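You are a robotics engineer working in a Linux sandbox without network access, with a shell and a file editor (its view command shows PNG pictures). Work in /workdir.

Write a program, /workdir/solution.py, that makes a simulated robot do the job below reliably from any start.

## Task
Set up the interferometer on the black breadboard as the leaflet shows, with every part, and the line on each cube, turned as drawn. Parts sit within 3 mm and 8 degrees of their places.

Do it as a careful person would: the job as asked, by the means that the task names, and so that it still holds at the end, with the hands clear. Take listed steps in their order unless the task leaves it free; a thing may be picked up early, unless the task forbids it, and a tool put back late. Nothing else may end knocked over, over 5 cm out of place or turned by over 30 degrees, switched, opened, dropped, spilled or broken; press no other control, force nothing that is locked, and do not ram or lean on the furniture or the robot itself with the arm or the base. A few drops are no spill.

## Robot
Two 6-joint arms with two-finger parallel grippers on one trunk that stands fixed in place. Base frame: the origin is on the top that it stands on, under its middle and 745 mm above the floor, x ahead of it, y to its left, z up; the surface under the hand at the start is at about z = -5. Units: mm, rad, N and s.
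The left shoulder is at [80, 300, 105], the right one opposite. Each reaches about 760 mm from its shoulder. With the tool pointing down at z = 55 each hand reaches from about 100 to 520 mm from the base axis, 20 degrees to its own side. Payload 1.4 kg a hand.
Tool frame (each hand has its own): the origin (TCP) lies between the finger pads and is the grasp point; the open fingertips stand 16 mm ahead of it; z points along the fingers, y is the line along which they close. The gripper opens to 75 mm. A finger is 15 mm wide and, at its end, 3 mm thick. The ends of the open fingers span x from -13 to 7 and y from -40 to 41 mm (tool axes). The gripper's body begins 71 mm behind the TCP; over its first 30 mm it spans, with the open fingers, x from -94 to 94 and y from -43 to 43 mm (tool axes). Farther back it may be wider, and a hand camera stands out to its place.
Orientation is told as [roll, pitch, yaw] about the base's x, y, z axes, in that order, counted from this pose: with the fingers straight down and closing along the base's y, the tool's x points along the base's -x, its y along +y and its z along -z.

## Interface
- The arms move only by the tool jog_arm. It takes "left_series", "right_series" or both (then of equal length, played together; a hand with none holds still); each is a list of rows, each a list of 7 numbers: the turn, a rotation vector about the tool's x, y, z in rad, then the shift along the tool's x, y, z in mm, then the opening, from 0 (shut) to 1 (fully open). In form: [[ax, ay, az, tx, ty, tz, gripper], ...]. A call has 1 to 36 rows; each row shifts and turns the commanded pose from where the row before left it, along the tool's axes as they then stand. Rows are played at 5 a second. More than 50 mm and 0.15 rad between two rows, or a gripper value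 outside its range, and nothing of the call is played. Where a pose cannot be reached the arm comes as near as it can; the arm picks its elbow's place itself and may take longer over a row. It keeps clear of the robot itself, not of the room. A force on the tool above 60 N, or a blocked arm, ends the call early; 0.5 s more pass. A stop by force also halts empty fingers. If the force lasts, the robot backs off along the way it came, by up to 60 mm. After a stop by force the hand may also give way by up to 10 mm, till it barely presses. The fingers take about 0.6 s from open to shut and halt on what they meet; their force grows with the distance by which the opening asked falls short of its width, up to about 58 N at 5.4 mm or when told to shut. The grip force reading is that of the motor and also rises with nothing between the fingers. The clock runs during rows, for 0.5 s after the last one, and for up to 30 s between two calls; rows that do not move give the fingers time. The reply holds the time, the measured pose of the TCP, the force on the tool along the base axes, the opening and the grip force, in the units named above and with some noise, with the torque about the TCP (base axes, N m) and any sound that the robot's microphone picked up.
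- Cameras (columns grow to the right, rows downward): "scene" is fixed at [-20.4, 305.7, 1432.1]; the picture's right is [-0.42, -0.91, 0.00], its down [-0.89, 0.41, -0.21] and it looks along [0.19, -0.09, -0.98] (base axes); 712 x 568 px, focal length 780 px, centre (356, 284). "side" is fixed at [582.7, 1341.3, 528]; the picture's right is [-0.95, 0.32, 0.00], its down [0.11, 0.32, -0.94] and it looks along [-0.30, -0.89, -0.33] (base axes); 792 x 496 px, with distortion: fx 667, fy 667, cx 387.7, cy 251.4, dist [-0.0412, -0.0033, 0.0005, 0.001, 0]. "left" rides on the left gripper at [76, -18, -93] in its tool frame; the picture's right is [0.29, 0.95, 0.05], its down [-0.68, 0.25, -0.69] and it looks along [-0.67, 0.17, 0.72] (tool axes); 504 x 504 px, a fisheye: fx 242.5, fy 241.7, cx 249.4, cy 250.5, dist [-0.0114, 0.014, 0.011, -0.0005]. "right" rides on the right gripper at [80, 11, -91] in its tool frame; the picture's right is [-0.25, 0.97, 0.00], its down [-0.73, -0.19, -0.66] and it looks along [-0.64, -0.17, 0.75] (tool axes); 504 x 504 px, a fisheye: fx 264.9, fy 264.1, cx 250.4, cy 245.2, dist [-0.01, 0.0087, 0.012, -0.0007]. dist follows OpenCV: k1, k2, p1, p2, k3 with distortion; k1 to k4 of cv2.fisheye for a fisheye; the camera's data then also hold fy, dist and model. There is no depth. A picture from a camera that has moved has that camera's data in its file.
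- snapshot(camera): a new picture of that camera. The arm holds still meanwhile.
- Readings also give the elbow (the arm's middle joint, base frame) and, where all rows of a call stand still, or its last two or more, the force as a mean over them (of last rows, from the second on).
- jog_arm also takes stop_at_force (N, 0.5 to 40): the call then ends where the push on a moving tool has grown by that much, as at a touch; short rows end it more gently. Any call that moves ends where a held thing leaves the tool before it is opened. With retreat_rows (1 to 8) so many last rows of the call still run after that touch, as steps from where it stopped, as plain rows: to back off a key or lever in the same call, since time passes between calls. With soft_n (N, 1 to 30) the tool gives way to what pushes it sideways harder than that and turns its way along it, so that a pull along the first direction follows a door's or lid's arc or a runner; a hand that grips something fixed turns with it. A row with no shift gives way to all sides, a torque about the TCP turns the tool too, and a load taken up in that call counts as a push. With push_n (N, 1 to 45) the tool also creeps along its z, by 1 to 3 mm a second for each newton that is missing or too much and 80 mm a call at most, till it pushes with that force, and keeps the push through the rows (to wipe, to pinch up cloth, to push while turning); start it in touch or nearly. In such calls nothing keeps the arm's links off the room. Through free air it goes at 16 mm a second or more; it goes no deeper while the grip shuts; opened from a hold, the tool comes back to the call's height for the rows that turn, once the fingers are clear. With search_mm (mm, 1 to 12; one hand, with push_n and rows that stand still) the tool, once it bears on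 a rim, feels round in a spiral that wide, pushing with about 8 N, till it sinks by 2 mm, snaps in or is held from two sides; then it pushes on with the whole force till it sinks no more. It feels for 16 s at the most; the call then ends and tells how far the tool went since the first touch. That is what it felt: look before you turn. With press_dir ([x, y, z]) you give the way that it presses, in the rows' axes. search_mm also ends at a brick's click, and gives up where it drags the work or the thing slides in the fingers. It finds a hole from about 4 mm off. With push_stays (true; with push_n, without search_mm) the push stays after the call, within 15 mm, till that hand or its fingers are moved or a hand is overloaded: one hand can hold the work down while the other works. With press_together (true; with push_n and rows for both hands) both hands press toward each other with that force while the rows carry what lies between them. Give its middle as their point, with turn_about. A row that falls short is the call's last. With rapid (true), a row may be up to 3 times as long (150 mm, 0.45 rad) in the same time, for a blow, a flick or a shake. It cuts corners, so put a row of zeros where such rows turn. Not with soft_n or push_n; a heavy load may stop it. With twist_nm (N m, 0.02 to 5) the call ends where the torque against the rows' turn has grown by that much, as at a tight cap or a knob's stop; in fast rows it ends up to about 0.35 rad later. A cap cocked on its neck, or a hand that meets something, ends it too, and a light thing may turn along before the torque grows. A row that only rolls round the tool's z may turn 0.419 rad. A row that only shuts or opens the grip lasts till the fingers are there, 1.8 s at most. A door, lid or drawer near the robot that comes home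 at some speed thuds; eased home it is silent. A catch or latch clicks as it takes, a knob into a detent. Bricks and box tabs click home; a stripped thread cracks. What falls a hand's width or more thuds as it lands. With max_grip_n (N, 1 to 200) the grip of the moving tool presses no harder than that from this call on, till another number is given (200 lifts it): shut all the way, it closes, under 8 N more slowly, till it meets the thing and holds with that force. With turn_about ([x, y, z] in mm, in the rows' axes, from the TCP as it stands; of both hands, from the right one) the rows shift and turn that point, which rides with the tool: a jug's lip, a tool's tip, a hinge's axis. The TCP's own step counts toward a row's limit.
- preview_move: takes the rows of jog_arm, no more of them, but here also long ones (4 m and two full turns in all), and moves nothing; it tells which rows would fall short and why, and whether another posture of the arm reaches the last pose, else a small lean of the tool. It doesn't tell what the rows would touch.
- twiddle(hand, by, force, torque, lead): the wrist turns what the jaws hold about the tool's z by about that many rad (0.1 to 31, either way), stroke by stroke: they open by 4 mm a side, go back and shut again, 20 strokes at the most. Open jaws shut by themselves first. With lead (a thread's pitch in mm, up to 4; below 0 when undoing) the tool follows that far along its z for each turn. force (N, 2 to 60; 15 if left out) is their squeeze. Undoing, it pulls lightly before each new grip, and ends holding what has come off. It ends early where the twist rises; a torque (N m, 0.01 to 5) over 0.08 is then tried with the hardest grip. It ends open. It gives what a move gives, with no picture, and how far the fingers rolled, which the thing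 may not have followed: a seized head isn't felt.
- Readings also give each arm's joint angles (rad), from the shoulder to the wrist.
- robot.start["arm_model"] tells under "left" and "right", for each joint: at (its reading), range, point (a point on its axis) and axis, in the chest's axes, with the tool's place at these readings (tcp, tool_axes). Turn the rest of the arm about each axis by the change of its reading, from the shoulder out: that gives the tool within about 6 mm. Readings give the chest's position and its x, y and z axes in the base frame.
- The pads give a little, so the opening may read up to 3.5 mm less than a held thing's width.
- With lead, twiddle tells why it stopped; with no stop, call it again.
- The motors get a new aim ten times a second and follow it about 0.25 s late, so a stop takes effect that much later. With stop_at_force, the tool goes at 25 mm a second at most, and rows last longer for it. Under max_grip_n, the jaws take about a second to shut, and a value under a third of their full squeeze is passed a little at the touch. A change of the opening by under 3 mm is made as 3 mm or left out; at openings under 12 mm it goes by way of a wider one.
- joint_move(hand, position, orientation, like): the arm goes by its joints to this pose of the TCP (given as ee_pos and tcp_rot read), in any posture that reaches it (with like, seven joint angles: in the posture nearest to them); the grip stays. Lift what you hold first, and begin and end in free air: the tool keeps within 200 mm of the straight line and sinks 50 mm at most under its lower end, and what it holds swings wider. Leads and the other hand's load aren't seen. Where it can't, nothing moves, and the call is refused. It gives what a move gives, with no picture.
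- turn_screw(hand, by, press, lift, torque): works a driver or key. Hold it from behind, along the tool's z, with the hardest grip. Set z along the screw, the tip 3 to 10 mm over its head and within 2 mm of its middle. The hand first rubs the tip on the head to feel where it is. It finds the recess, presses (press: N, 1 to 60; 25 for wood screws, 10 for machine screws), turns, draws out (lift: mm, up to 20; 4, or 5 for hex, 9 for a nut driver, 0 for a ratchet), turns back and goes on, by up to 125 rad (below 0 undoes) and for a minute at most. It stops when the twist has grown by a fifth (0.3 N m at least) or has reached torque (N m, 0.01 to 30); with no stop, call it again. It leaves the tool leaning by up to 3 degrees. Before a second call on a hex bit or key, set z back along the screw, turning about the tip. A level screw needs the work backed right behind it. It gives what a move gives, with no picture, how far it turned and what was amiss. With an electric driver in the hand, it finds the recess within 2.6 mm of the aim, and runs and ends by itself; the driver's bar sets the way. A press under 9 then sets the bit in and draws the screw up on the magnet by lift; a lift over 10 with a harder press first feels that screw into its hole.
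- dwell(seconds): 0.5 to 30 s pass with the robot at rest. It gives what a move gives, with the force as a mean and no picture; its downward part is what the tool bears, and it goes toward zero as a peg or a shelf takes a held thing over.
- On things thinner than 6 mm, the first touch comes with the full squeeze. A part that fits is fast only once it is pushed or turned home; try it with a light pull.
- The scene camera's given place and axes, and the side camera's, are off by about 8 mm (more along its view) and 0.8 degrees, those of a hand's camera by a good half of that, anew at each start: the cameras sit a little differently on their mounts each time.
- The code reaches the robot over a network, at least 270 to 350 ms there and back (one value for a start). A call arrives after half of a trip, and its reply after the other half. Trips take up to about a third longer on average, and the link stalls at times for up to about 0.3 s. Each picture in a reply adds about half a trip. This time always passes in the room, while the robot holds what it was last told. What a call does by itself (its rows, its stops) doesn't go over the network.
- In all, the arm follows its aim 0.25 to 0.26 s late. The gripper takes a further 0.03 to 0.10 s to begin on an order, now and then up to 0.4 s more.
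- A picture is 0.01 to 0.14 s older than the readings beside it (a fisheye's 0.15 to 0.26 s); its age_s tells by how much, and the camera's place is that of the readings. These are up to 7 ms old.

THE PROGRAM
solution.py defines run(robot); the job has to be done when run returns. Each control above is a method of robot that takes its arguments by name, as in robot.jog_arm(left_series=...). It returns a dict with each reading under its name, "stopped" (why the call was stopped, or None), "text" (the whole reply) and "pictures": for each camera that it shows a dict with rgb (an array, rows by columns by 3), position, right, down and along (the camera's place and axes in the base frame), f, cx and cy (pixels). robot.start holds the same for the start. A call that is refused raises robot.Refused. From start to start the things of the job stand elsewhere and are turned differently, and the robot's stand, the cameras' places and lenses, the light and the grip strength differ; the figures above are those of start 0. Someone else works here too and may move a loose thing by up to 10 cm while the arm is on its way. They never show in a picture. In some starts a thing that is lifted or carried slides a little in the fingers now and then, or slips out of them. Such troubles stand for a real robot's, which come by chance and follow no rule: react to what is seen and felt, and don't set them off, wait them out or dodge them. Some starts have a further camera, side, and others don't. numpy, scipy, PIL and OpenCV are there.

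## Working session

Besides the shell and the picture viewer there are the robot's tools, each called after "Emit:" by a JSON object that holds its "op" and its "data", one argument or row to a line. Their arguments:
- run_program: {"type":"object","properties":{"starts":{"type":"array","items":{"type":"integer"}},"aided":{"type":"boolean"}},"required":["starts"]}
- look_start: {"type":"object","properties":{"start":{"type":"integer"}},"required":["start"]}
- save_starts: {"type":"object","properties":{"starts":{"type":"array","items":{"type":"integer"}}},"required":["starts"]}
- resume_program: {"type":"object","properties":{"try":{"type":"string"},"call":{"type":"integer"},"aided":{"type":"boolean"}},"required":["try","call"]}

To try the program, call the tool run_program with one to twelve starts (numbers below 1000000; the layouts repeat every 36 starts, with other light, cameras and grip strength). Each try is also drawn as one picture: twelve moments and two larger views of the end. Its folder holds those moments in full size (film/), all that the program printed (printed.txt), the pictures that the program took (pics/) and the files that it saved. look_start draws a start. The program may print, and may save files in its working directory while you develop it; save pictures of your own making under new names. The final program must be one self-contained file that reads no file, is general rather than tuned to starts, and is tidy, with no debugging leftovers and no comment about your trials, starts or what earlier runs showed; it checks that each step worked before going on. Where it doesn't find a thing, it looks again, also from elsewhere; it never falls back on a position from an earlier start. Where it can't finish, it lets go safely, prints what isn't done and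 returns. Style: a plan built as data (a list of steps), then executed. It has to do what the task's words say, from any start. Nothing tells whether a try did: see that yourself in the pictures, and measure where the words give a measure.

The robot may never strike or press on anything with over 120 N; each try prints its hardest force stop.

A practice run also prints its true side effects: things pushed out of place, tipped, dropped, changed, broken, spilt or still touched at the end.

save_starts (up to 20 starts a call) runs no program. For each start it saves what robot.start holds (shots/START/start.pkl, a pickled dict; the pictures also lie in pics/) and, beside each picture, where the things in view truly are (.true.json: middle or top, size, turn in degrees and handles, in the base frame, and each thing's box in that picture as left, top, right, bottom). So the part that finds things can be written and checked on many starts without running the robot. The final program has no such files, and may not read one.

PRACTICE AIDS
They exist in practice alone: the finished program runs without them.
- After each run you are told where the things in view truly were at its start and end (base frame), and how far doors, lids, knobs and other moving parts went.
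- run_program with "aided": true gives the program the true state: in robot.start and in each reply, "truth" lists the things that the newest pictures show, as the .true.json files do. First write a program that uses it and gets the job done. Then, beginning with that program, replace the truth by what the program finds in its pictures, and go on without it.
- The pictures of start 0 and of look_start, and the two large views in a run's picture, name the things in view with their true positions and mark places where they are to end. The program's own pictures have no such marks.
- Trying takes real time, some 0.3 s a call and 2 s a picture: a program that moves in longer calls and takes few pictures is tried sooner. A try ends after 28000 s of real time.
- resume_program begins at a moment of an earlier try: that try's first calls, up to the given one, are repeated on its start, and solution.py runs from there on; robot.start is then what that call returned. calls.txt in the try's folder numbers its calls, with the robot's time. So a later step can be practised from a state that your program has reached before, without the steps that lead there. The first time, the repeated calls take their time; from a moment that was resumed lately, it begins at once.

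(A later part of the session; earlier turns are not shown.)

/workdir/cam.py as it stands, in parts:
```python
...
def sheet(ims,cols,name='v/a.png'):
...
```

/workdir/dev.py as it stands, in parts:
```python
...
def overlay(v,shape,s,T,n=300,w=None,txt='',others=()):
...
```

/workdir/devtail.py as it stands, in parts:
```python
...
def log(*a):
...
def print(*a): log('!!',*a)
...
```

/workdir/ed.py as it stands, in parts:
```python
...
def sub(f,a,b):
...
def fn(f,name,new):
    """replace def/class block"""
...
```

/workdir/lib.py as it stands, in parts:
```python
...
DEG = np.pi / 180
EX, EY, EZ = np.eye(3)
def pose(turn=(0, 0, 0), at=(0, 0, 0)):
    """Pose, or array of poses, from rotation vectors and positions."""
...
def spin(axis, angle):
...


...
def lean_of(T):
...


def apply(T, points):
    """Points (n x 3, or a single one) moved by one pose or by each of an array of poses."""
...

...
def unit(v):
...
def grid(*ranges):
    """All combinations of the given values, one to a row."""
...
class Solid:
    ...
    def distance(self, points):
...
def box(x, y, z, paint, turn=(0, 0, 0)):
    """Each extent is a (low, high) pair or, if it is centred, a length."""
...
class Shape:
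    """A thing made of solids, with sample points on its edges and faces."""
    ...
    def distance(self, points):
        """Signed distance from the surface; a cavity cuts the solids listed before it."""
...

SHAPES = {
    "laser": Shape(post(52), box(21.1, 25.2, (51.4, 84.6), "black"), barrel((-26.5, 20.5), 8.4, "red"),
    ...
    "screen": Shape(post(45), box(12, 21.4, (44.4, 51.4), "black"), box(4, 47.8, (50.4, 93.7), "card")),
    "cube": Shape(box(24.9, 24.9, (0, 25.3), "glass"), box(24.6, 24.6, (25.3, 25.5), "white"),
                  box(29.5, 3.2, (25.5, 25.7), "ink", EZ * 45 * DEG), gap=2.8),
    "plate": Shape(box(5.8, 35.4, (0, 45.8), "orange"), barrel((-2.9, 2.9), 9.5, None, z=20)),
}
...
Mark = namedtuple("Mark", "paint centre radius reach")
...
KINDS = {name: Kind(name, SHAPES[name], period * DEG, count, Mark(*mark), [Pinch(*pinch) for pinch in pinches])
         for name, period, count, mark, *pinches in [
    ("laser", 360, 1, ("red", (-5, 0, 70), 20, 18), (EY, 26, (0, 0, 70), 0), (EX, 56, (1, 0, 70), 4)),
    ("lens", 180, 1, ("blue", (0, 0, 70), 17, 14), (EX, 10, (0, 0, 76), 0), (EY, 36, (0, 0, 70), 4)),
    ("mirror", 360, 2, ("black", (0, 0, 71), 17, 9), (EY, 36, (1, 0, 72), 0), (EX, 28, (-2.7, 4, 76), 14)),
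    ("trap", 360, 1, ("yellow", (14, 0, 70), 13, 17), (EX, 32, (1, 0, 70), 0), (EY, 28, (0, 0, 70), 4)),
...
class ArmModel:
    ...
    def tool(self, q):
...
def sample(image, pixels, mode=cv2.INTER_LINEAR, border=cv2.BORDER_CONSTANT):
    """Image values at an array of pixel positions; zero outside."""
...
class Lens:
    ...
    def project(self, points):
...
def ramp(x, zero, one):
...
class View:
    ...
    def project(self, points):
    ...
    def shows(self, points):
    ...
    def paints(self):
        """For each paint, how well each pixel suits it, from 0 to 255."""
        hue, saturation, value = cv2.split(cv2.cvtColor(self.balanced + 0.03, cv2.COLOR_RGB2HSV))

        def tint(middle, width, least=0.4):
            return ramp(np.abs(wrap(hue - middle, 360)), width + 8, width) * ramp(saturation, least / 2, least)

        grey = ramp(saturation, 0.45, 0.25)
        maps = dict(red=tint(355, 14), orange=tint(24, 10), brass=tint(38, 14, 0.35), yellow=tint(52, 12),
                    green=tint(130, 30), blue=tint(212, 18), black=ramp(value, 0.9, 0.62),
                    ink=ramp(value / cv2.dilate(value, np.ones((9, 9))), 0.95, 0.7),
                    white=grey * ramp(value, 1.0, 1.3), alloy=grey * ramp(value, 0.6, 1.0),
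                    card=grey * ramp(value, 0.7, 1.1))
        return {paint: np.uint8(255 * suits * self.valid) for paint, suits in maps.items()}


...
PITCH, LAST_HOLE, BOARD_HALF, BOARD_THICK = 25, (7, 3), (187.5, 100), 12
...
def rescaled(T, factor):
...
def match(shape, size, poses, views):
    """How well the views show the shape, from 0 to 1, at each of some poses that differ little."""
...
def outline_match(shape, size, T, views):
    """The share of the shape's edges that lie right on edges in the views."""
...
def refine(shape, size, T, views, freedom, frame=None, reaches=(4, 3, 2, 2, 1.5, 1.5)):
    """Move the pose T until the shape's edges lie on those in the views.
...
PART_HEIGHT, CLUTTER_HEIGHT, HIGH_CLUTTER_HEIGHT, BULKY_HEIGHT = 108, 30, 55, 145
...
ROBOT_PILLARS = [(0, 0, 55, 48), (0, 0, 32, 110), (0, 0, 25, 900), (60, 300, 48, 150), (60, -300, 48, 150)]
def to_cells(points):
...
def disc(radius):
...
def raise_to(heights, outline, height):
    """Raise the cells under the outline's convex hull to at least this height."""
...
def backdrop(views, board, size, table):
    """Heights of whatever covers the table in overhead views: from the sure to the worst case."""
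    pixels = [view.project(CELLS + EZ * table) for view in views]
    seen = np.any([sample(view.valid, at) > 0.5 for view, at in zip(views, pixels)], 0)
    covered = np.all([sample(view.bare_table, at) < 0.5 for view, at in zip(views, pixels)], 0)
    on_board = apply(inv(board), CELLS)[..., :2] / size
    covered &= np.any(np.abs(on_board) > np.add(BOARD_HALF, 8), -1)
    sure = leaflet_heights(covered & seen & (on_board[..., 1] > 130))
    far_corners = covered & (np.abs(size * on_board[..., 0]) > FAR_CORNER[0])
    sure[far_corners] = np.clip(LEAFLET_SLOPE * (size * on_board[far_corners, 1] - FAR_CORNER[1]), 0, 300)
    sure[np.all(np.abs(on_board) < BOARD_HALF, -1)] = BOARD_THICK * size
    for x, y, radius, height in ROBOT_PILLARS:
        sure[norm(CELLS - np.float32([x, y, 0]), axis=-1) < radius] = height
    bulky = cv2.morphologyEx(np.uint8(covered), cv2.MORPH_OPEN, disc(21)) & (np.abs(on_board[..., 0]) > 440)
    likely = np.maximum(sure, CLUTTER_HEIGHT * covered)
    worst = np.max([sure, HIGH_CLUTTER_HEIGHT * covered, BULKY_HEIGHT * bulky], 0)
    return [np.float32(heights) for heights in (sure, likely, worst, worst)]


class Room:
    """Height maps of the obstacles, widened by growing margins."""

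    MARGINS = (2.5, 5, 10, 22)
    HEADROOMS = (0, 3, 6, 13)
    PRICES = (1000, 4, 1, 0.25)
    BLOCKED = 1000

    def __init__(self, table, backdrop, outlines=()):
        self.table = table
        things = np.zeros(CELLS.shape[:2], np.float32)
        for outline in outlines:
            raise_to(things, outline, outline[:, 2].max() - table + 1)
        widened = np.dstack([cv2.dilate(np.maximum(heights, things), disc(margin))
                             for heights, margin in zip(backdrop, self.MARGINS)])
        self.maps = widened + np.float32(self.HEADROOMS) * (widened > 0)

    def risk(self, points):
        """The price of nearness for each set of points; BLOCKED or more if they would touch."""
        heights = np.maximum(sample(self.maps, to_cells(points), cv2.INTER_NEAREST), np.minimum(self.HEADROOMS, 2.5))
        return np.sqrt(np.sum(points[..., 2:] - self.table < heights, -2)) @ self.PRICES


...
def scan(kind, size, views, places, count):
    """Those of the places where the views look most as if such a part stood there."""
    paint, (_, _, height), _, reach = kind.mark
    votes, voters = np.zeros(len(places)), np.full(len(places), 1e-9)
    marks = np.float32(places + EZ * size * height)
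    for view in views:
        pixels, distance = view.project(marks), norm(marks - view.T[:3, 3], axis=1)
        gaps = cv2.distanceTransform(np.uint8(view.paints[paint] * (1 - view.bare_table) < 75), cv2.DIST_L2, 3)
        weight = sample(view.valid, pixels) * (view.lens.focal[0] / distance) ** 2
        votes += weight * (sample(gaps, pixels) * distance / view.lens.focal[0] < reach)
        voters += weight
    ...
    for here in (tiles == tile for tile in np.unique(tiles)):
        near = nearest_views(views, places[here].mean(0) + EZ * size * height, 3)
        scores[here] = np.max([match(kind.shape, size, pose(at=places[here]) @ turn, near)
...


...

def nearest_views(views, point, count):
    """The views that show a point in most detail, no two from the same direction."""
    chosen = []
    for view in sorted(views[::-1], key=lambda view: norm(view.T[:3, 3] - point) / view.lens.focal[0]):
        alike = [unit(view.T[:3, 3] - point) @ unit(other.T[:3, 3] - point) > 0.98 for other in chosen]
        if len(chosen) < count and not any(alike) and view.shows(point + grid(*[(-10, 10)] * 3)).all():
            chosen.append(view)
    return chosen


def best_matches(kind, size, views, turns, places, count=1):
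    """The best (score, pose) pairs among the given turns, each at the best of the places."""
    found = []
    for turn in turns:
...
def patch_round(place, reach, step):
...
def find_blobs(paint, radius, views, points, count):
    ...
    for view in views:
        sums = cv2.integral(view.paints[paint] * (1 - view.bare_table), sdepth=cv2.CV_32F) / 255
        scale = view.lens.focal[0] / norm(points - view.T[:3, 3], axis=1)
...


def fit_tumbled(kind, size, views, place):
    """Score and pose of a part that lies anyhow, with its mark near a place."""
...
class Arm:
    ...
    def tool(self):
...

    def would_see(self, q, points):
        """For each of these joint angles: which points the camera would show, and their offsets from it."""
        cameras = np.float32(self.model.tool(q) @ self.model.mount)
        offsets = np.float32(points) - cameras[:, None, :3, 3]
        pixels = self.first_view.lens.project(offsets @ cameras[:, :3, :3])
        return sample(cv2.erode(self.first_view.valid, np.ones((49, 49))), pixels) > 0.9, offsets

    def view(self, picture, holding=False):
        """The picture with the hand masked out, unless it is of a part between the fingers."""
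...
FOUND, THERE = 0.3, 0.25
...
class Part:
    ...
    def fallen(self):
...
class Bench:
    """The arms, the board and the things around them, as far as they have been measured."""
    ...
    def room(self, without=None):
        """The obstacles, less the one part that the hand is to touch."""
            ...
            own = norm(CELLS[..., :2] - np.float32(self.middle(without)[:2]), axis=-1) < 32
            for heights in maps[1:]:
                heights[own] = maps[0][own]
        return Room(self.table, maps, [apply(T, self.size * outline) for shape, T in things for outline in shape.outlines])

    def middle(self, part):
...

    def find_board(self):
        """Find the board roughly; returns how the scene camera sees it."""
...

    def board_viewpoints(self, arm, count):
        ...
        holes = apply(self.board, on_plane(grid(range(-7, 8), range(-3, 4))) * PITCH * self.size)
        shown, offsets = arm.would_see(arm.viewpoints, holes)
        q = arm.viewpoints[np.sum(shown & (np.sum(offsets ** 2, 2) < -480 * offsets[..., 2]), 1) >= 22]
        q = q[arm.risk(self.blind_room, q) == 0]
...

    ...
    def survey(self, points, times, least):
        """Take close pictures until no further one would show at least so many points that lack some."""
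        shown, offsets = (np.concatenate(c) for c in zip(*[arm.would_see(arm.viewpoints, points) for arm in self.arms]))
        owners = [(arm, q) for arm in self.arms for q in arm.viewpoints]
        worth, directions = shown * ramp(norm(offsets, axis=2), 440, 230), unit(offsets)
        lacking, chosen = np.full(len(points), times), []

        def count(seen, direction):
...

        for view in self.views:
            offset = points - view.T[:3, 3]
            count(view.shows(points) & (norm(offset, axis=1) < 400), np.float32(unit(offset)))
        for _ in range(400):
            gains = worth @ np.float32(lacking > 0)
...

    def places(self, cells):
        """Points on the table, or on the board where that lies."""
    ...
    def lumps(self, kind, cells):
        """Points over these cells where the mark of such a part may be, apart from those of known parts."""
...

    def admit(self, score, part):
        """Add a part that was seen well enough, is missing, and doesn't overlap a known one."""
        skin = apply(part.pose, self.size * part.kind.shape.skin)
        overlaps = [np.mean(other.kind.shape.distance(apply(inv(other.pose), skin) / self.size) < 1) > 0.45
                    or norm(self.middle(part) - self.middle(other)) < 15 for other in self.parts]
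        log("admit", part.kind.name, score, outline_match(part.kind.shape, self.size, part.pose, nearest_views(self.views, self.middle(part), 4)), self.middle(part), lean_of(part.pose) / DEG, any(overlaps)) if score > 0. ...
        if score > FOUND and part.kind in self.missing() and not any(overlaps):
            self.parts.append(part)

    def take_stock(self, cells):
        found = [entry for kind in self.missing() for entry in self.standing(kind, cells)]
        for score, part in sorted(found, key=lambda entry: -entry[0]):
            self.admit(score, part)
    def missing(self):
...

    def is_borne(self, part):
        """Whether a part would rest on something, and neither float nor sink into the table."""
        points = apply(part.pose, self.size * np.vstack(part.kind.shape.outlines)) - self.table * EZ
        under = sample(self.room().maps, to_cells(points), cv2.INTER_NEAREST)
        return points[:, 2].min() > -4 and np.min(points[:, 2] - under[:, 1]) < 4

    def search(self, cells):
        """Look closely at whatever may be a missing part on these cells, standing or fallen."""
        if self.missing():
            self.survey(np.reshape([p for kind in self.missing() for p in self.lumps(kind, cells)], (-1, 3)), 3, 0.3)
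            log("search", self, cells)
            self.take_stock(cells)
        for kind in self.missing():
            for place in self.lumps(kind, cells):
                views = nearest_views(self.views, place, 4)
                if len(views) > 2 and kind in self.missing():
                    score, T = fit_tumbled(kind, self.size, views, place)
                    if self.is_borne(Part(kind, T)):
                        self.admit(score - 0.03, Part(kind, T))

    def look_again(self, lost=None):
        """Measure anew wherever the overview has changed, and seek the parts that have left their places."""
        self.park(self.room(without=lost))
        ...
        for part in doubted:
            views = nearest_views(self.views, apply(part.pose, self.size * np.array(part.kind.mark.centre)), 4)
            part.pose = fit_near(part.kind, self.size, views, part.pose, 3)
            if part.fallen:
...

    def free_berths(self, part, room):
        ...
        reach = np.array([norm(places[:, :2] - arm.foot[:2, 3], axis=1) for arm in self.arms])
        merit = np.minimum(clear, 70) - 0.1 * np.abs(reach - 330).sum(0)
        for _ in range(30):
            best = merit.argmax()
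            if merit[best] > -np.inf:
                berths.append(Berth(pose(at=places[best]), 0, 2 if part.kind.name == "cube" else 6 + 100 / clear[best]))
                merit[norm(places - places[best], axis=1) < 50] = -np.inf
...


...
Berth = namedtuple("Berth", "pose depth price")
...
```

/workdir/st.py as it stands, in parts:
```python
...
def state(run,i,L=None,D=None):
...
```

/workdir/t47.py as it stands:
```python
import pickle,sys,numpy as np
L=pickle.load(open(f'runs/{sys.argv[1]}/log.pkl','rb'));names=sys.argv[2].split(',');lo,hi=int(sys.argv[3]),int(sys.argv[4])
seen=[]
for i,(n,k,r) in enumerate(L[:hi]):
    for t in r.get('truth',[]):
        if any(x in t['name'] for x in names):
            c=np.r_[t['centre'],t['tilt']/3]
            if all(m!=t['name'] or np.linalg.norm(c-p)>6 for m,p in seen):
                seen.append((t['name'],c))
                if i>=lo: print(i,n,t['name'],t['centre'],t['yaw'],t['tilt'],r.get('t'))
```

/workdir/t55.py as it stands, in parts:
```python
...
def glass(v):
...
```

View /workdir/v/a.png

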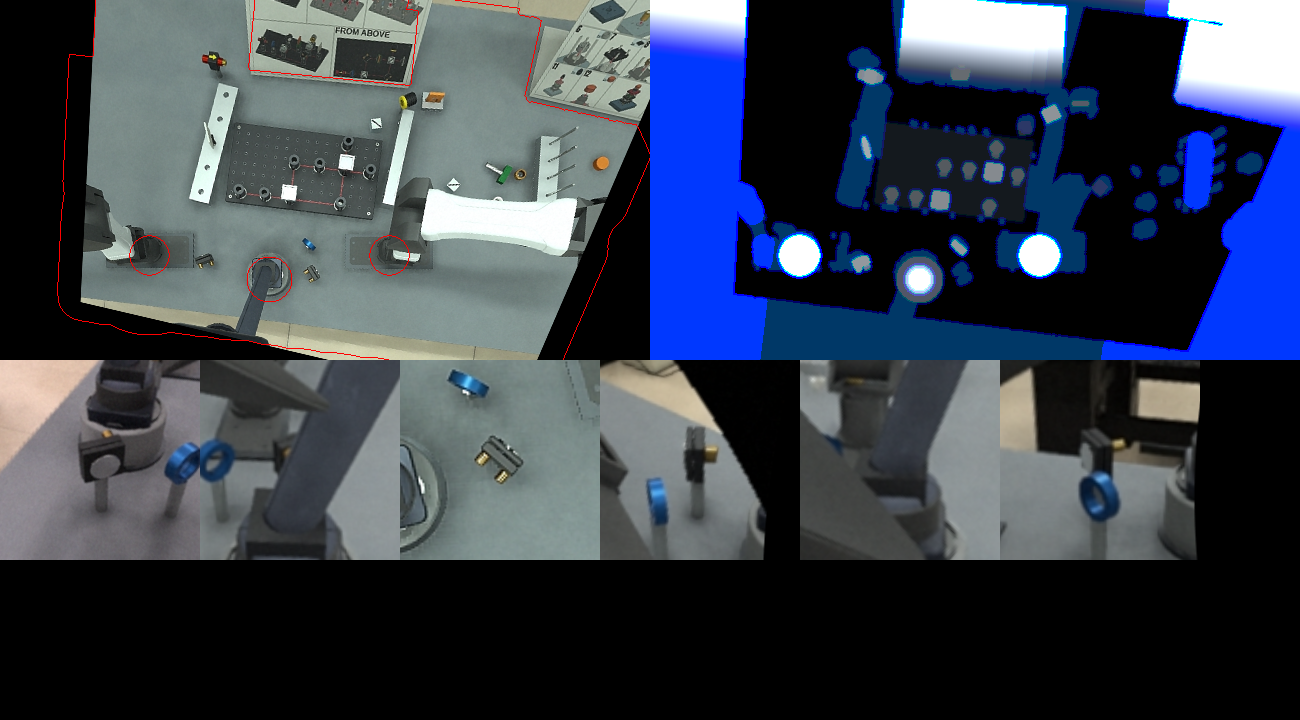

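```bash
cd /workdir && awk '$1>=442 && $1<=629' runs/019_start6/log.txt | grep -v 'confirm [^s]' | cut -c1-130; python3 t47.py 019_start6 screen 438 560; echo; awk '$1>=612 && $1<=803' runs/019_start11/log.txt | grep -v 'confirm [^p]\|confirm platf' | cut -c1-130;python3 t47.py 019_start11 holder 600 803
```

```text
442 !! Setback: dropped for a test.
469 confirm screen [0.8 0.5 4.0] [0.0 0.0 157.7 -268.6 58.1 -7.8]
488 admit screen 0.39 0.36 [439.2 492.6 2.6] 90.39 0.00
488 == screen left 77.90 11.37 -102.00 19.16 [397.1 478.5 2.9]
491 look 0.40 [-0.4 0.0 -0.0 -0.3 1.7 -1.0]
494 closed -11.37 [1.9 -2.3 -0.4 -3.9 -8.1 -22.1]
497 !! Setback: the fingers didn't close on the screen.
523 confirm screen [4.6 4.0 4.0] [-86.8 56.0 86.6 -299.0 49.2 -5.8]
523 == screen left 79.59 11.37 -102.00 19.19 [396.7 477.7 2.9]
526 look 0.46 [0.4 0.0 0.0 0.1 0.7 -0.2]
536 closed -0.17 [-1.3 -1.8 1.2 0.7 -1.3 -0.2]
538 held [2.7 3.2] [0.1 -0.0 -0.4 -0.2 -0.2 -0.3] [0.2 -0.4 0.4]
538 berth 11.61 0.00
541 held [2.0 2.9] [0.0 -0.0 0.8 0.0 0.0 0.0] [0.3 -0.2 -0.0]
543 over [-1.2 -2.4 4.1] [-0.7 0.5 0.0]
544 lower -3.00 [-0.3 -1.4 -0.8]
548 look 0.47 [-2.0 0.0 -0.2 -0.3 -0.5 -0.2]
581 confirm screen [7.0 5.4 3.0] [18.9 90.0 -17.5 20.1 -149.1 -4.5]
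581 == screen left 36.10 45.49 -60.00 72.13 [181.2 194.3 4.2]
584 look 0.51 [-0.5 0.0 -0.0 -0.3 -1.2 0.1]
587 closed -0.79 [0.8 0.0 0.2 1.0 -1.0 -0.6]
589 held [3.7 5.8] [1.8 -0.0 0.4 1.0 0.0 -0.3] [-0.6 1.1 0.8]
589 berth 3.00 32.22
592 held [4.0 4.9] [-1.5 0.0 -1.2 -0.8 -0.0 1.2] [1.4 -0.1 0.1]
595 over [-0.2 -0.2 0.7] [0.7 0.5 -0.5]
596 lower 25.22 [4.1 -6.6 32.7]
596 MISS
599 held [5.0 5.0] [0.0 0.0 -0.0 -0.1 0.0 -0.0] [0.0 -0.0 0.1]
605 over [-0.2 0.3 1.7] [-0.3 0.8 0.4]
606 lower 25.22 [3.5 -4.7 32.0]
606 MISS
609 held [4.9 5.0] [0.1 -0.0 -0.1 -0.1 -0.0 -0.0] [-0.0 -0.1 0.1]
612 over [-0.1 0.0 2.2] [-0.2 -0.3 -0.1]
613 lower 25.22 [4.6 -3.9 32.5]
613 MISS
616 held [5.2 5.4] [-0.1 0.0 -0.0 0.1 0.0 0.0] [-0.0 0.1 -0.1]
622 over [-0.7 0.1 1.8] [0.4 0.3 0.0]
623 lower 25.22 [3.7 0.6 28.2]
624 lower 17.22 [0.6 0.3 17.6]
625 lower -3.00 [0.3 -0.9 0.5]
629 look 0.48 [0.0 0.0 -0.6 -0.9 -0.4 0.4]
629 == screen left 0.47 3.79 -30.00 69.97 [243.1 112.0 12.6]
439 jog_arm fringe screen [400.0, 444.0, 107.0] 152.0 0 856.6
440 jog_arm fringe screen [439.0, 491.0, 1.0] 108.0 90 859.0
537 jog_arm fringe screen [437.0, 483.0, 33.0] 108.0 92 1048.7
540 jog_arm fringe screen [154.0, 152.0, 20.0] -31.0 95 1056.4
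542 jog_arm fringe screen [157.0, 154.0, 12.0] -30.0 96 1058.7
543 jog_arm fringe screen [158.0, 153.0, 6.0] -30.0 95 1061.0

612 look 0.45 [0.0 0.0 0.0 0.3 -0.5 -0.1]
612 == plate holder right 58.09 44.21 -60.00 59.56 [286.1 -538.9 2.3]
617 look 0.57 [-0.1 0.0 -0.0 0.1 1.0 -1.3]
627 closed -32.01 [-1.3 6.0 12.4 -3.6 3.1 1.1]
630 !! Setback: the fingers didn't close on the plate holder.
672 confirm plate holder [0.1 0.1 4.0] [119.1 -12.8 123.8 457.7 74.6 -6.8]
680 admit cube 0.59 0.58 [207.9 -422.9 10.2] 0.00 0.00
680 admit plate holder 0.57 0.39 [265.1 -422.6 3.0] 84.58 0.00
680 == plate holder right 62.31 11.79 90.00 35.37 [289.2 -405.1 0.2]
683 look 0.45 [0.6 0.0 -0.1 -0.3 1.4 1.0]
685 closed -0.19 [-0.3 0.2 0.1 0.3 1.3 2.1]
687 held [2.7 5.2] [2.1 0.0 0.8 -0.3 0.3 -1.2] [0.7 -0.2 1.2]
687 berth 11.65 0.00
690 held [4.6 4.8] [0.1 -0.0 -0.2 -0.0 -0.0 -0.0] [0.1 0.1 0.0]
692 over [-1.3 -1.0 1.6] [-0.2 -0.0 0.2]
693 lower -3.00 [-1.0 -1.0 0.1]
697 look 0.44 [-1.1 0.0 0.0 0.2 0.8 -0.7]
729 confirm plate holder [4.1 3.6 3.0] [82.8 58.3 -86.6 -160.4 -198.6 -5.0]
729 == plate holder left 25.34 44.21 -60.00 57.12 [94.0 94.4 4.5]
733 == plate holder left 32.74 44.21 54.00 57.86 [94.0 94.4 4.5]
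736 == plate holder left 55.04 11.79 -90.00 21.62 [94.0 94.4 4.5]
739 look 0.45 [-0.3 -0.0 0.0 -0.1 3.4 -1.9]
741 closed -0.19 [0.4 -0.3 -0.0 -1.8 -0.7 1.4]
743 held [2.0 2.6] [-0.2 -0.0 0.2 -0.4 -0.3 0.0] [-0.3 0.3 0.0]
743 berth 11.42 0.00
747 held [2.2 2.4] [-0.4 -0.0 0.2 -0.0 -0.0 -0.2] [-0.1 0.0 0.2]
749 over [-0.4 1.4 1.9] [0.0 0.6 0.1]
750 lower -3.00 [1.0 1.2 0.7]
754 look 0.37 [-1.9 0.0 0.1 0.5 -2.0 2.0]
783 confirm plate holder [7.2 5.0 2.0] [122.6 8.1 -125.1 -293.2 134.3 -4.9]
783 == plate holder left 19.69 44.21 -60.00 59.56 [434.7 183.5 4.5]
786 look 0.52 [-0.0 -0.0 0.0 -0.0 -1.3 0.8]
788 closed -0.71 [-0.4 -0.2 -0.2 -1.3 1.6 1.6]
790 held [3.5 4.8] [3.7 -0.0 1.5 -1.1 0.1 2.3] [1.1 -0.2 -2.5]
790 berth 3.00 33.41
793 held [3.3 4.4] [-1.6 0.0 -1.2 1.2 -0.0 -2.1] [-1.0 2.2 0.1]
796 over [0.3 0.1 1.9] [1.1 0.3 -0.0]
797 lower 26.41 [-0.2 0.3 26.2]
798 lower 18.41 [0.7 0.0 18.7]
799 lower -3.00 [-0.3 -0.8 0.3]
803 look 0.47 [0.0 0.0 2.4 -1.4 -0.4 -0.3]
803 !! Setback: no hand can get at a mirror.
803 !! Setback: no hand can get at a mirror.
803 !! Setback: no hand can get at a mirror.
803 !! Setback: no hand can get at a mirror.
803 !! Setback: no hand can get at a mirror.
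803 !! Setback: no hand can get at a mirror.
803 == cube right 7.98 24.56 -6.00 25.64 [379.7 -263.1 -2.4]
621 jog_arm phase plate holder [259.0, -440.0, 3.0] -46.0 91 1236.2
622 jog_arm phase plate holder [254.0, -423.0, 2.0] -54.0 88 1243.0
686 jog_arm phase plate holder [255.0, -421.0, 43.0] -54.0 89 1376.2
689 jog_arm phase plate holder [54.0, 105.0, 17.0] -119.0 93 1383.2
692 jog_arm phase plate holder [53.0, 106.0, 5.0] -119.0 92 1387.3
742 jog_arm phase plate holder [54.0, 106.0, 45.0] -117.0 89 1475.2
745 jog_arm phase plate holder [197.0, 112.0, 188.0] 29.0 78 1482.6
746 jog_arm phase plate holder [420.0, 212.0, 16.0] -180.0 88 1488.8
749 jog_arm phase plate holder [420.0, 215.0, 4.0] -179.0 88 1493.0
789 jog_arm phase plate holder [422.0, 215.0, 41.0] -178.0 89 1563.6
792 jog_arm phase plate holder [169.0, -167.0, 84.0] 28.0 1 1572.2
795 jog_arm phase plate holder [171.0, -173.0, 75.0] 26.0 1 1576.7
797 jog_arm phase plate holder [172.0, -174.0, 68.0] 26.0 1 1581.3
798 jog_arm phase plate holder [172.0, -174.0, 60.0] 26.0 1 1583.2
799 jog_arm phase plate holder [172.0, -174.0, 42.0] 25.0 1 1586.4
```

```bash
cd /workdir && python3 - <<'E'
from ed import *
# obstacles
sub('g_room.py','''    return [np.float32(heights) for heights in (sure, likely, worst, worst)]
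''','''    solid = np.maximum(sure, seen * np.maximum(CLUTTER_HEIGHT * covered, BULKY_HEIGHT * bulky) - 6)
    return [np.float32(heights) for heights in (sure, likely, worst, worst, solid)]


def sight(eyes, points):
    """From 0 to 1, how good each line of sight is: steep enough, and clear of the robot's pillars."""
    rays = points - eyes
    quality = ramp(-unit(rays)[..., 2], 0.15, 0.6)
    for *place, radius, height in ROBOT_PILLARS:
        share = np.sum((np.float32(place) - eyes[..., :2]) * rays[..., :2], -1) / (np.sum(rays[..., :2] ** 2, -1) + 1)
        nearest = eyes + np.clip(share, 0, 1)[..., None] * rays
        quality = quality * ((norm(nearest[..., :2] - place, axis=-1) > radius + 8) | (nearest[..., 2] > min(height, 500)))
    return quality
''')
sub('g_room.py','''    MARGINS = (2.5, 5, 10, 22)
    HEADROOMS = (0, 3, 6, 13)
    PRICES = (1000, 4, 1, 0.25)
''','''    MARGINS = (2.5, 5, 10, 22, 0)
    HEADROOMS = (0, 3, 6, 13, 0)
    PRICES = (1000, 4, 1, 0.25, 12)
''')
sub('g_room.py','''        self.maps = widened + np.float32(self.HEADROOMS) * (widened > 0)
''','''        self.maps = widened + np.float32(self.HEADROOMS) * ((widened > 1.2 * BOARD_THICK) | (np.array(self.PRICES) < 2))
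''')
sub('g_room.py','np.maximum(sample(self.maps, to_cells(points), cv2.INTER_NEAREST), np.minimum(self.HEADROOMS, 2.5))','sample(self.maps, to_cells(points), cv2.INTER_NEAREST)')
sub('i_bench.py','''            for heights in maps[1:]:
''','''            if without.fallen:
                under = np.zeros(own.shape, np.float32)
                for outline in without.kind.shape.outlines:
                    raise_to(under, apply(without.pose, self.size * outline), 1)
                own = cv2.dilate(under, disc(14)) > 0
            for heights in maps[1:]:
''')
fn('g_search.py','nearest_views','''
def nearest_views(views, point, count):
    """The views that show a point best, no two from the same direction."""
    def detail(view):
        return sight(view.T[:3, 3], point) ** 0.4 * view.lens.focal[0] / norm(view.T[:3, 3] - point)

    chosen = []
    for view in sorted(filter(detail, views[::-1]), key=detail, reverse=True):
        alike = [unit(view.T[:3, 3] - point) @ unit(other.T[:3, 3] - point) > 0.98 for other in chosen]
        if len(chosen) < count and not any(alike) and view.shows(point + grid(*[(-10, 10)] * 3)).all():
            chosen.append(view)
    return chosen
''')
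sub('g_search.py','weight = sample(view.valid, pixels) * (view.lens.focal[0] / distance) ** 2','weight = sample(view.valid, pixels) * sight(view.T[:3, 3], marks) * (view.lens.focal[0] / distance) ** 2')
fn('h_arm.py','would_see','''
    def would_see(self, q, points):
        """For each of these joint angles: which points the camera would show, and where it would be."""
        cameras = np.float32(self.model.tool(q) @ self.model.mount)
        eyes = cameras[:, None, :3, 3]
        pixels = self.first_view.lens.project((np.float32(points) - eyes) @ cameras[:, :3, :3])
        return sample(cv2.erode(self.first_view.valid, np.ones((49, 49))), pixels) > 0.9, eyes
''')
sub('i_bench.py','''        shown, offsets = arm.would_see(arm.viewpoints, holes)
''','''        shown, eyes = arm.would_see(arm.viewpoints, holes)
        offsets = holes - eyes
''')
sub('i_bench.py','''        shown, offsets = (np.concatenate(c) for c in zip(*[arm.would_see(arm.viewpoints, points) for arm in self.arms]))
''','''        points = np.float32(points)
        shown, eyes = (np.concatenate(c) for c in zip(*[arm.would_see(arm.viewpoints, points) for arm in self.arms]))
''')
sub('i_bench.py','''        worth, directions = shown * ramp(norm(offsets, axis=2), 440, 230), unit(offsets)
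''','''        worth = shown * sight(eyes, points) * ramp(norm(points - eyes, axis=2), 440, 230)
        directions = unit(points - eyes)
''')
sub('i_bench.py','''            offset = points - view.T[:3, 3]
            count(view.shows(points) & (norm(offset, axis=1) < 400), np.float32(unit(offset)))
''','''            eye = np.float32(view.T[:3, 3])
            count(view.shows(points) & (norm(points - eye, axis=1) < 400 * sight(eye, points)), unit(points - eye))
''')
sub('i_bench.py','''        merit = np.minimum(clear, 70) - 0.1 * np.abs(reach - 330).sum(0)
''','''        merit = np.minimum(clear, 70) - 0.1 * np.abs(reach - 330).sum(0)
        hemmed_in = ramp(norm(places[:, :2], axis=1), 200, 100) * part.fallen
''')
sub('i_bench.py','''berths.append(Berth(pose(at=places[best]), 0, 2 if part.kind.name == "cube" else 6 + 100 / clear[best]))''','''price = 2 if part.kind.name == "cube" else 6 + 100 / clear[best]
                berths.append(Berth(pose(at=places[best]), 0, price + 10 * hemmed_in[best]))''')
fn('i_bench.py','is_borne','''
    def is_borne(self, part):
        """Whether a part would rest on something, and neither float nor sink into it."""
        points = apply(part.pose, self.size * np.vstack(part.kind.shape.outlines)) - self.table * EZ
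        sure, likely = (sample(h, to_cells(points), cv2.INTER_NEAREST) for h in (self.backdrop[0], self.room().maps[..., 1]))
        return np.percentile(points[:, 2] - sure, 3) > -4 and np.min(points[:, 2] - likely) < 4
''')
fn('i_bench.py','admit','''
    def admit(self, score, part):
        """Add a part that was seen well enough, is missing, can lie as it seems to and overlaps no other."""
        shape = part.kind.shape
        skin = apply(part.pose, self.size * shape.skin)
        overlaps = [np.mean(other.kind.shape.distance(apply(inv(other.pose), skin) / self.size) < 1) > 0.45
                    or norm(self.middle(part) - self.middle(other)) < 15 for other in self.parts]
        outline = outline_match(shape, self.size, part.pose, self.views_of(part))
        log("admit", part.kind.name, score, outline, self.middle(part), lean_of(part.pose) / DEG, any(overlaps), self.is_borne(part)) if score > 0.22 else 0
        if score > FOUND and outline > THERE and part.kind in self.missing() and not any(overlaps) and self.is_borne(part):
            self.parts.append(part)
''')
sub('i_bench.py','''                    if self.is_borne(Part(kind, T)):
                        self.admit(score - 0.03, Part(kind, T))
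''','''                    self.admit(score - 0.03, Part(kind, T))
''')
sub('i_bench.py','''    def find_board(self):''','''    def views_of(self, part):
        return nearest_views(self.views, apply(part.pose, self.size * np.array(part.kind.mark.centre)), 4)

    def find_board(self):''')
sub('i_bench.py','views = nearest_views(self.views, apply(part.pose, self.size * np.array(part.kind.mark.centre)), 4)\n            part','views = self.views_of(part)\n            part')
# tumbled cube
sub('d_camera.py','''        grey = ramp(''','''        cyan = np.log(cv2.GaussianBlur(self.balanced, (0, 0), 1.5) + 0.05) @ np.float32([-1, 0.5, 0.5])
        grey = ramp(''')
sub('d_camera.py','card=grey * ramp(value, 0.7, 1.1))','card=grey * ramp(value, 0.7, 1.1), tinge=grey * ramp(cyan, 0.015, 0.05) * ramp(cyan, 0.4, 0.25))')
sub('g_search.py','view.paints[paint] * (1 - view.bare_table), sdepth','view.paints[paint] * ((view.bare_table == 0) | (paint == "tinge")), sdepth')
sub('b_shapes_kit.py','''    "cube": Shape(box(24.9, 24.9, (0, 25.3), "glass"), box(24.6, 24.6, (25.3, 25.5), "white"),
                  box(29.5, 3.2, (25.5, 25.7), "ink", EZ * 45 * DEG), gap=2.8),
''','''    "cube": cube("glass", "white"),
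''')
sub('b_shapes_kit.py','''SHAPES = {''','''def cube(body, top):
    return Shape(box(24.9, 24.9, (0, 25.3), body), box(24.6, 24.6, (25.3, 25.5), top),
                 box(29.5, 3.2, (25.5, 25.7), "ink", EZ * 45 * DEG), gap=2.8)


SHAPES = {''')
sub('b_shapes_kit.py',''']}
''',''']}
# A cube that has fallen over doesn't show a bright top, only the tinge of its glass.
FALLEN_LOOKS = {"cube": KINDS["cube"]._replace(shape=cube("tinge", "shade"), mark=Mark("tinge", (0, 0, 12.7), 12, 5))}
''')
fn('i_bench.py','search','''
    def search(self, cells):
        """Look closely at whatever may be a missing part on these cells, standing or fallen."""
        if self.missing():
            looks = self.missing() + [FALLEN_LOOKS[kind.name] for kind in self.missing() if kind.name in FALLEN_LOOKS]
            self.survey(np.reshape([p for look in looks for p in self.lumps(look, cells)], (-1, 3)), 3, 0.3)
            log("search", self, cells)
            self.take_stock(cells)
        for kind in self.missing():
            look = FALLEN_LOOKS.get(kind.name, kind)
            for place in self.lumps(look, cells):
                views = nearest_views(self.views, place, 4)
                if len(views) > 2 and kind in self.missing():
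                    score, T = fit_tumbled(look, self.size, views, place)
                    self.admit(score - 0.03, Part(kind, T))
''')
E
./build.sh; cat > t56.py <<'E'
# re-run searches offline
from st import *
import lib,sys
def lg(*a):
    if a[0]!='search': print(*[x if isinstance(x,str) else np.round(x,2) for x in a])
lib.log=lg;Bench.survey=lambda *a:None
ims=[]
for a in sys.argv[1:]:
    run,i=a.split(':');b=state(run,int(i));print('--',run,b.i,[k.name for k in b.missing()]);n=len(b.parts);t=time.time()
    b.search(b.cells);print(time.time()-t)
    for p in b.parts[n:]:
        V=b.views_of(p);print([round(outline_match(p.kind.shape,b.size,p.pose,[v]),2) for v in V])
        ims+=[overlay(v,p.kind.shape,b.size,p.pose,200) for v in (V*4)[:4]]
if ims: cam.sheet(ims,4)
E
python3 t56.py 019_start4:737 019_start4:798 019_start11:158
```

```text
-- 019_start4 737 ['cube']Traceback (most recent call last):
  File "/workdir/t56.py", line 10, in <module>
    b.search(b.cells);print(time.time()-t)
    ~~~~~~~~^^^^^^^^^
  File "/workdir/lib.py", line 1572, in search
    self.admit(score - 0.03, Part(kind, T))
    ~~~~~~~~~~^^^^^^^^^^^^^^^^^^^^^^^^^^^^^
  File "/workdir/lib.py", line 1529, in admit
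    log("admit", part.kind.name, score, outline, self.middle(part), lean_of(part.pose) / DEG, any(overlaps), self.is_borne(part)) if score > 0.22 else 0
    ~~~^^^^^^^^^^^^^^^^^^^^^^^^^^^^^^^^^^^^^^^^^^^^^^^^^^^^^^^^^^^^^^^^^^^^^^^^^^^^^^^^^^^^^^^^^^^^^^^^^^^^^^^^^^^^^^^^^^^^^^^^^^
  File "/workdir/t56.py", line 5, in lg
    if a[0]!='search': print(*[x if isinstance(x,str) else np.round(x,2) for x in a])
                                                           ~~~~~~~~^^^^^
    return _wrapfunc(a, 'round', decimals=decimals, out=out)
    return _wrapit(obj, method, *args, **kwds)
    result = getattr(arr, method)(*args, **kwds)
numpy._core._exceptions._UFuncOutputCastingError: Cannot cast ufunc 'multiply' output from dtype('float64') to dtype('bool') with casting rule 'same_kind'
```

```bash
cd /workdir && sed -i 's/np.round(x,2)/np.round(x*1.,2)/' t56.py && python3 t56.py 019_start4:737 019_start4:798 019_start11:158
```

```text
-- 019_start4 737 ['cube']
admit cube 0.28 0.34 [ 131.92 -192.27   15.38] 88.17 0.0 1.0
admit cube 0.27 0.22 [250.53 266.54  76.81] 37.11 0.0 1.0
admit cube 0.27 0.2 [258.55 271.4   70.53] 40.68 0.0 1.0
44.482507944107056
-- 019_start4 798 ['cube']
admit cube 0.64 0.57 [ 350.85 -169.82   12.4 ] 0.0 1.0 1.0
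admit cube 0.28 0.28 [ 131.55 -192.68   15.42] 86.06 0.0 1.0
admit cube 0.48 0.43 [ 258.29 -524.42   19.63] 121.56 0.0 1.0
37.13924264907837
[np.float64(0.4), np.float64(0.48), np.float64(0.64), np.float64(0.16)]
-- 019_start11 158 ['mirror']
admit mirror 0.45 0.39 [ 39.1  144.82  40.56] 0.0 1.0 1.0
admit mirror 0.38 0.37 [  10.31 -106.11   40.56] 0.0 0.0 1.0
49.651368856430054
[np.float64(0.43), np.float64(0.34), np.float64(0.39), np.float64(0.3)]
```

View /workdir/v/a.png

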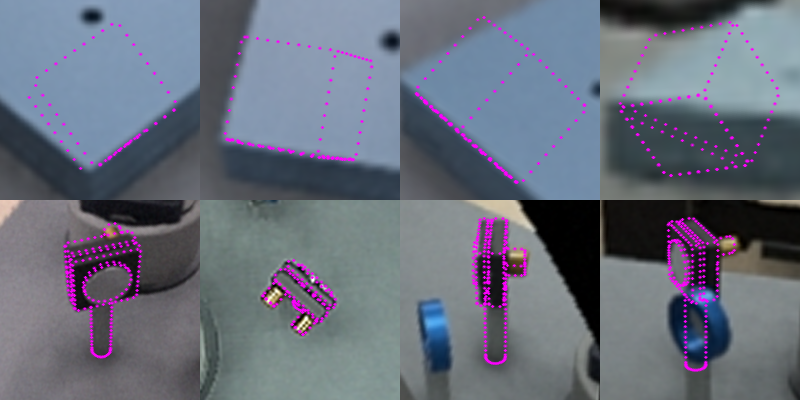

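```bash
cd /workdir && cat > t57.py <<'E'
from st import *
ims=[]
for i in (737,798):
    b=state('019_start4',i);k=FALLEN_LOOKS['cube']
    P=b.lumps(k,b.cells);print(np.round(P))
    for place in P[:3]:
        V=nearest_views(b.views,place,5);g=np.r_[place[:2],b.table]
        turns=(spin(EZ,np.arange(0,360,10)*DEG)[:,None]@rescaled(k.shape.lying_poses,b.size)).reshape(-1,4,4)
        F=[refine(k.shape,b.size,T,V,(0,0,.2,4,4,0),pose(at=g),reaches=(3,2,1.5)) for _,T in best_matches(k,b.size,V,turns,patch_round(g,8,2),12)]
        S=[match(k.shape,b.size,T,V)[0] for T in F];T=F[np.argmax(S)]
        print(np.sort(S)[::-1],apply(T,k.shape.middle),lean_of(T)/DEG,[round(outline_match(k.shape,b.size,T,[v]),2).item() for v in V])
        if place is P[0]: ims+=[overlay(v,k.shape,b.size,T,200,70) for v in (V*5)[:5]]
cam.sheet(ims,5)
E
python3 t57.py
```

```text
[[ 130. -190.   22.]
 [ 245.  295.   45.]
 [ 240.  260.   80.]
 [ 255.  305.   45.]
 [ 270.  275.   85.]
 [ 315.  130.   70.]
 [ 260.  300.   55.]
 [ 255.  280.   65.]
 [ 255.  250.   85.]
 [ 265.  260.   95.]]
[0.3  0.3  0.3  0.3  0.3  0.3  0.26 0.26 0.26 0.26 0.26 0.26] [ 131.7  -192.23   12.05] 89.99999999999999 [0.27, 0.19, 0.39, 0.28]
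[0.1  0.1  0.1  0.1  0.1  0.1  0.09 0.09 0.08 0.08 0.08 0.08] [242.39 290.84  12.28] 8.537736462515939e-07 [0.1, 0.27, 0.23, 0.17, 0.23]
[0.1  0.1  0.1  0.1  0.09 0.09 0.08 0.08 0.08 0.08 0.06 0.06] [244.34 255.07  12.05] 89.99999999999999 [0.16, 0.15, 0.27]
[[ 130. -190.   17.]
 [ 270. -515.   17.]
 [ 350. -170.    7.]
 [ 212. -490.   42.]
 [ 235. -485.   57.]
 [ 245. -510.   12.]
 [ 680.  575.   92.]
 [   0.   60.   57.]
 [ 575.   70.   28.]
 [   5.   70.   47.]]
[0.36 0.36 0.36 0.36 0.32 0.32 0.3  0.3  0.3  0.3  0.29 0.29] [ 131.57 -192.41   12.05] 89.99999999999999 [0.43, 0.23, 0.18, 0.38, 0.33]
[0.34 0.34 0.33 0.33 0.33 0.33 0.32 0.32 0.31 0.31 0.31 0.31] [ 264.38 -520.44   12.05] 89.99999999999999 [0.19, 0.11, 0.24, 0.19]
[0.5  0.5  0.5  0.5  0.49 0.49 0.31 0.31 0.2  0.2  0.2  0.2 ] [ 350.88 -169.87   12.28] 1.2074182697257333e-06 [0.61, 0.47, 0.68, 0.14, 0.46]
```

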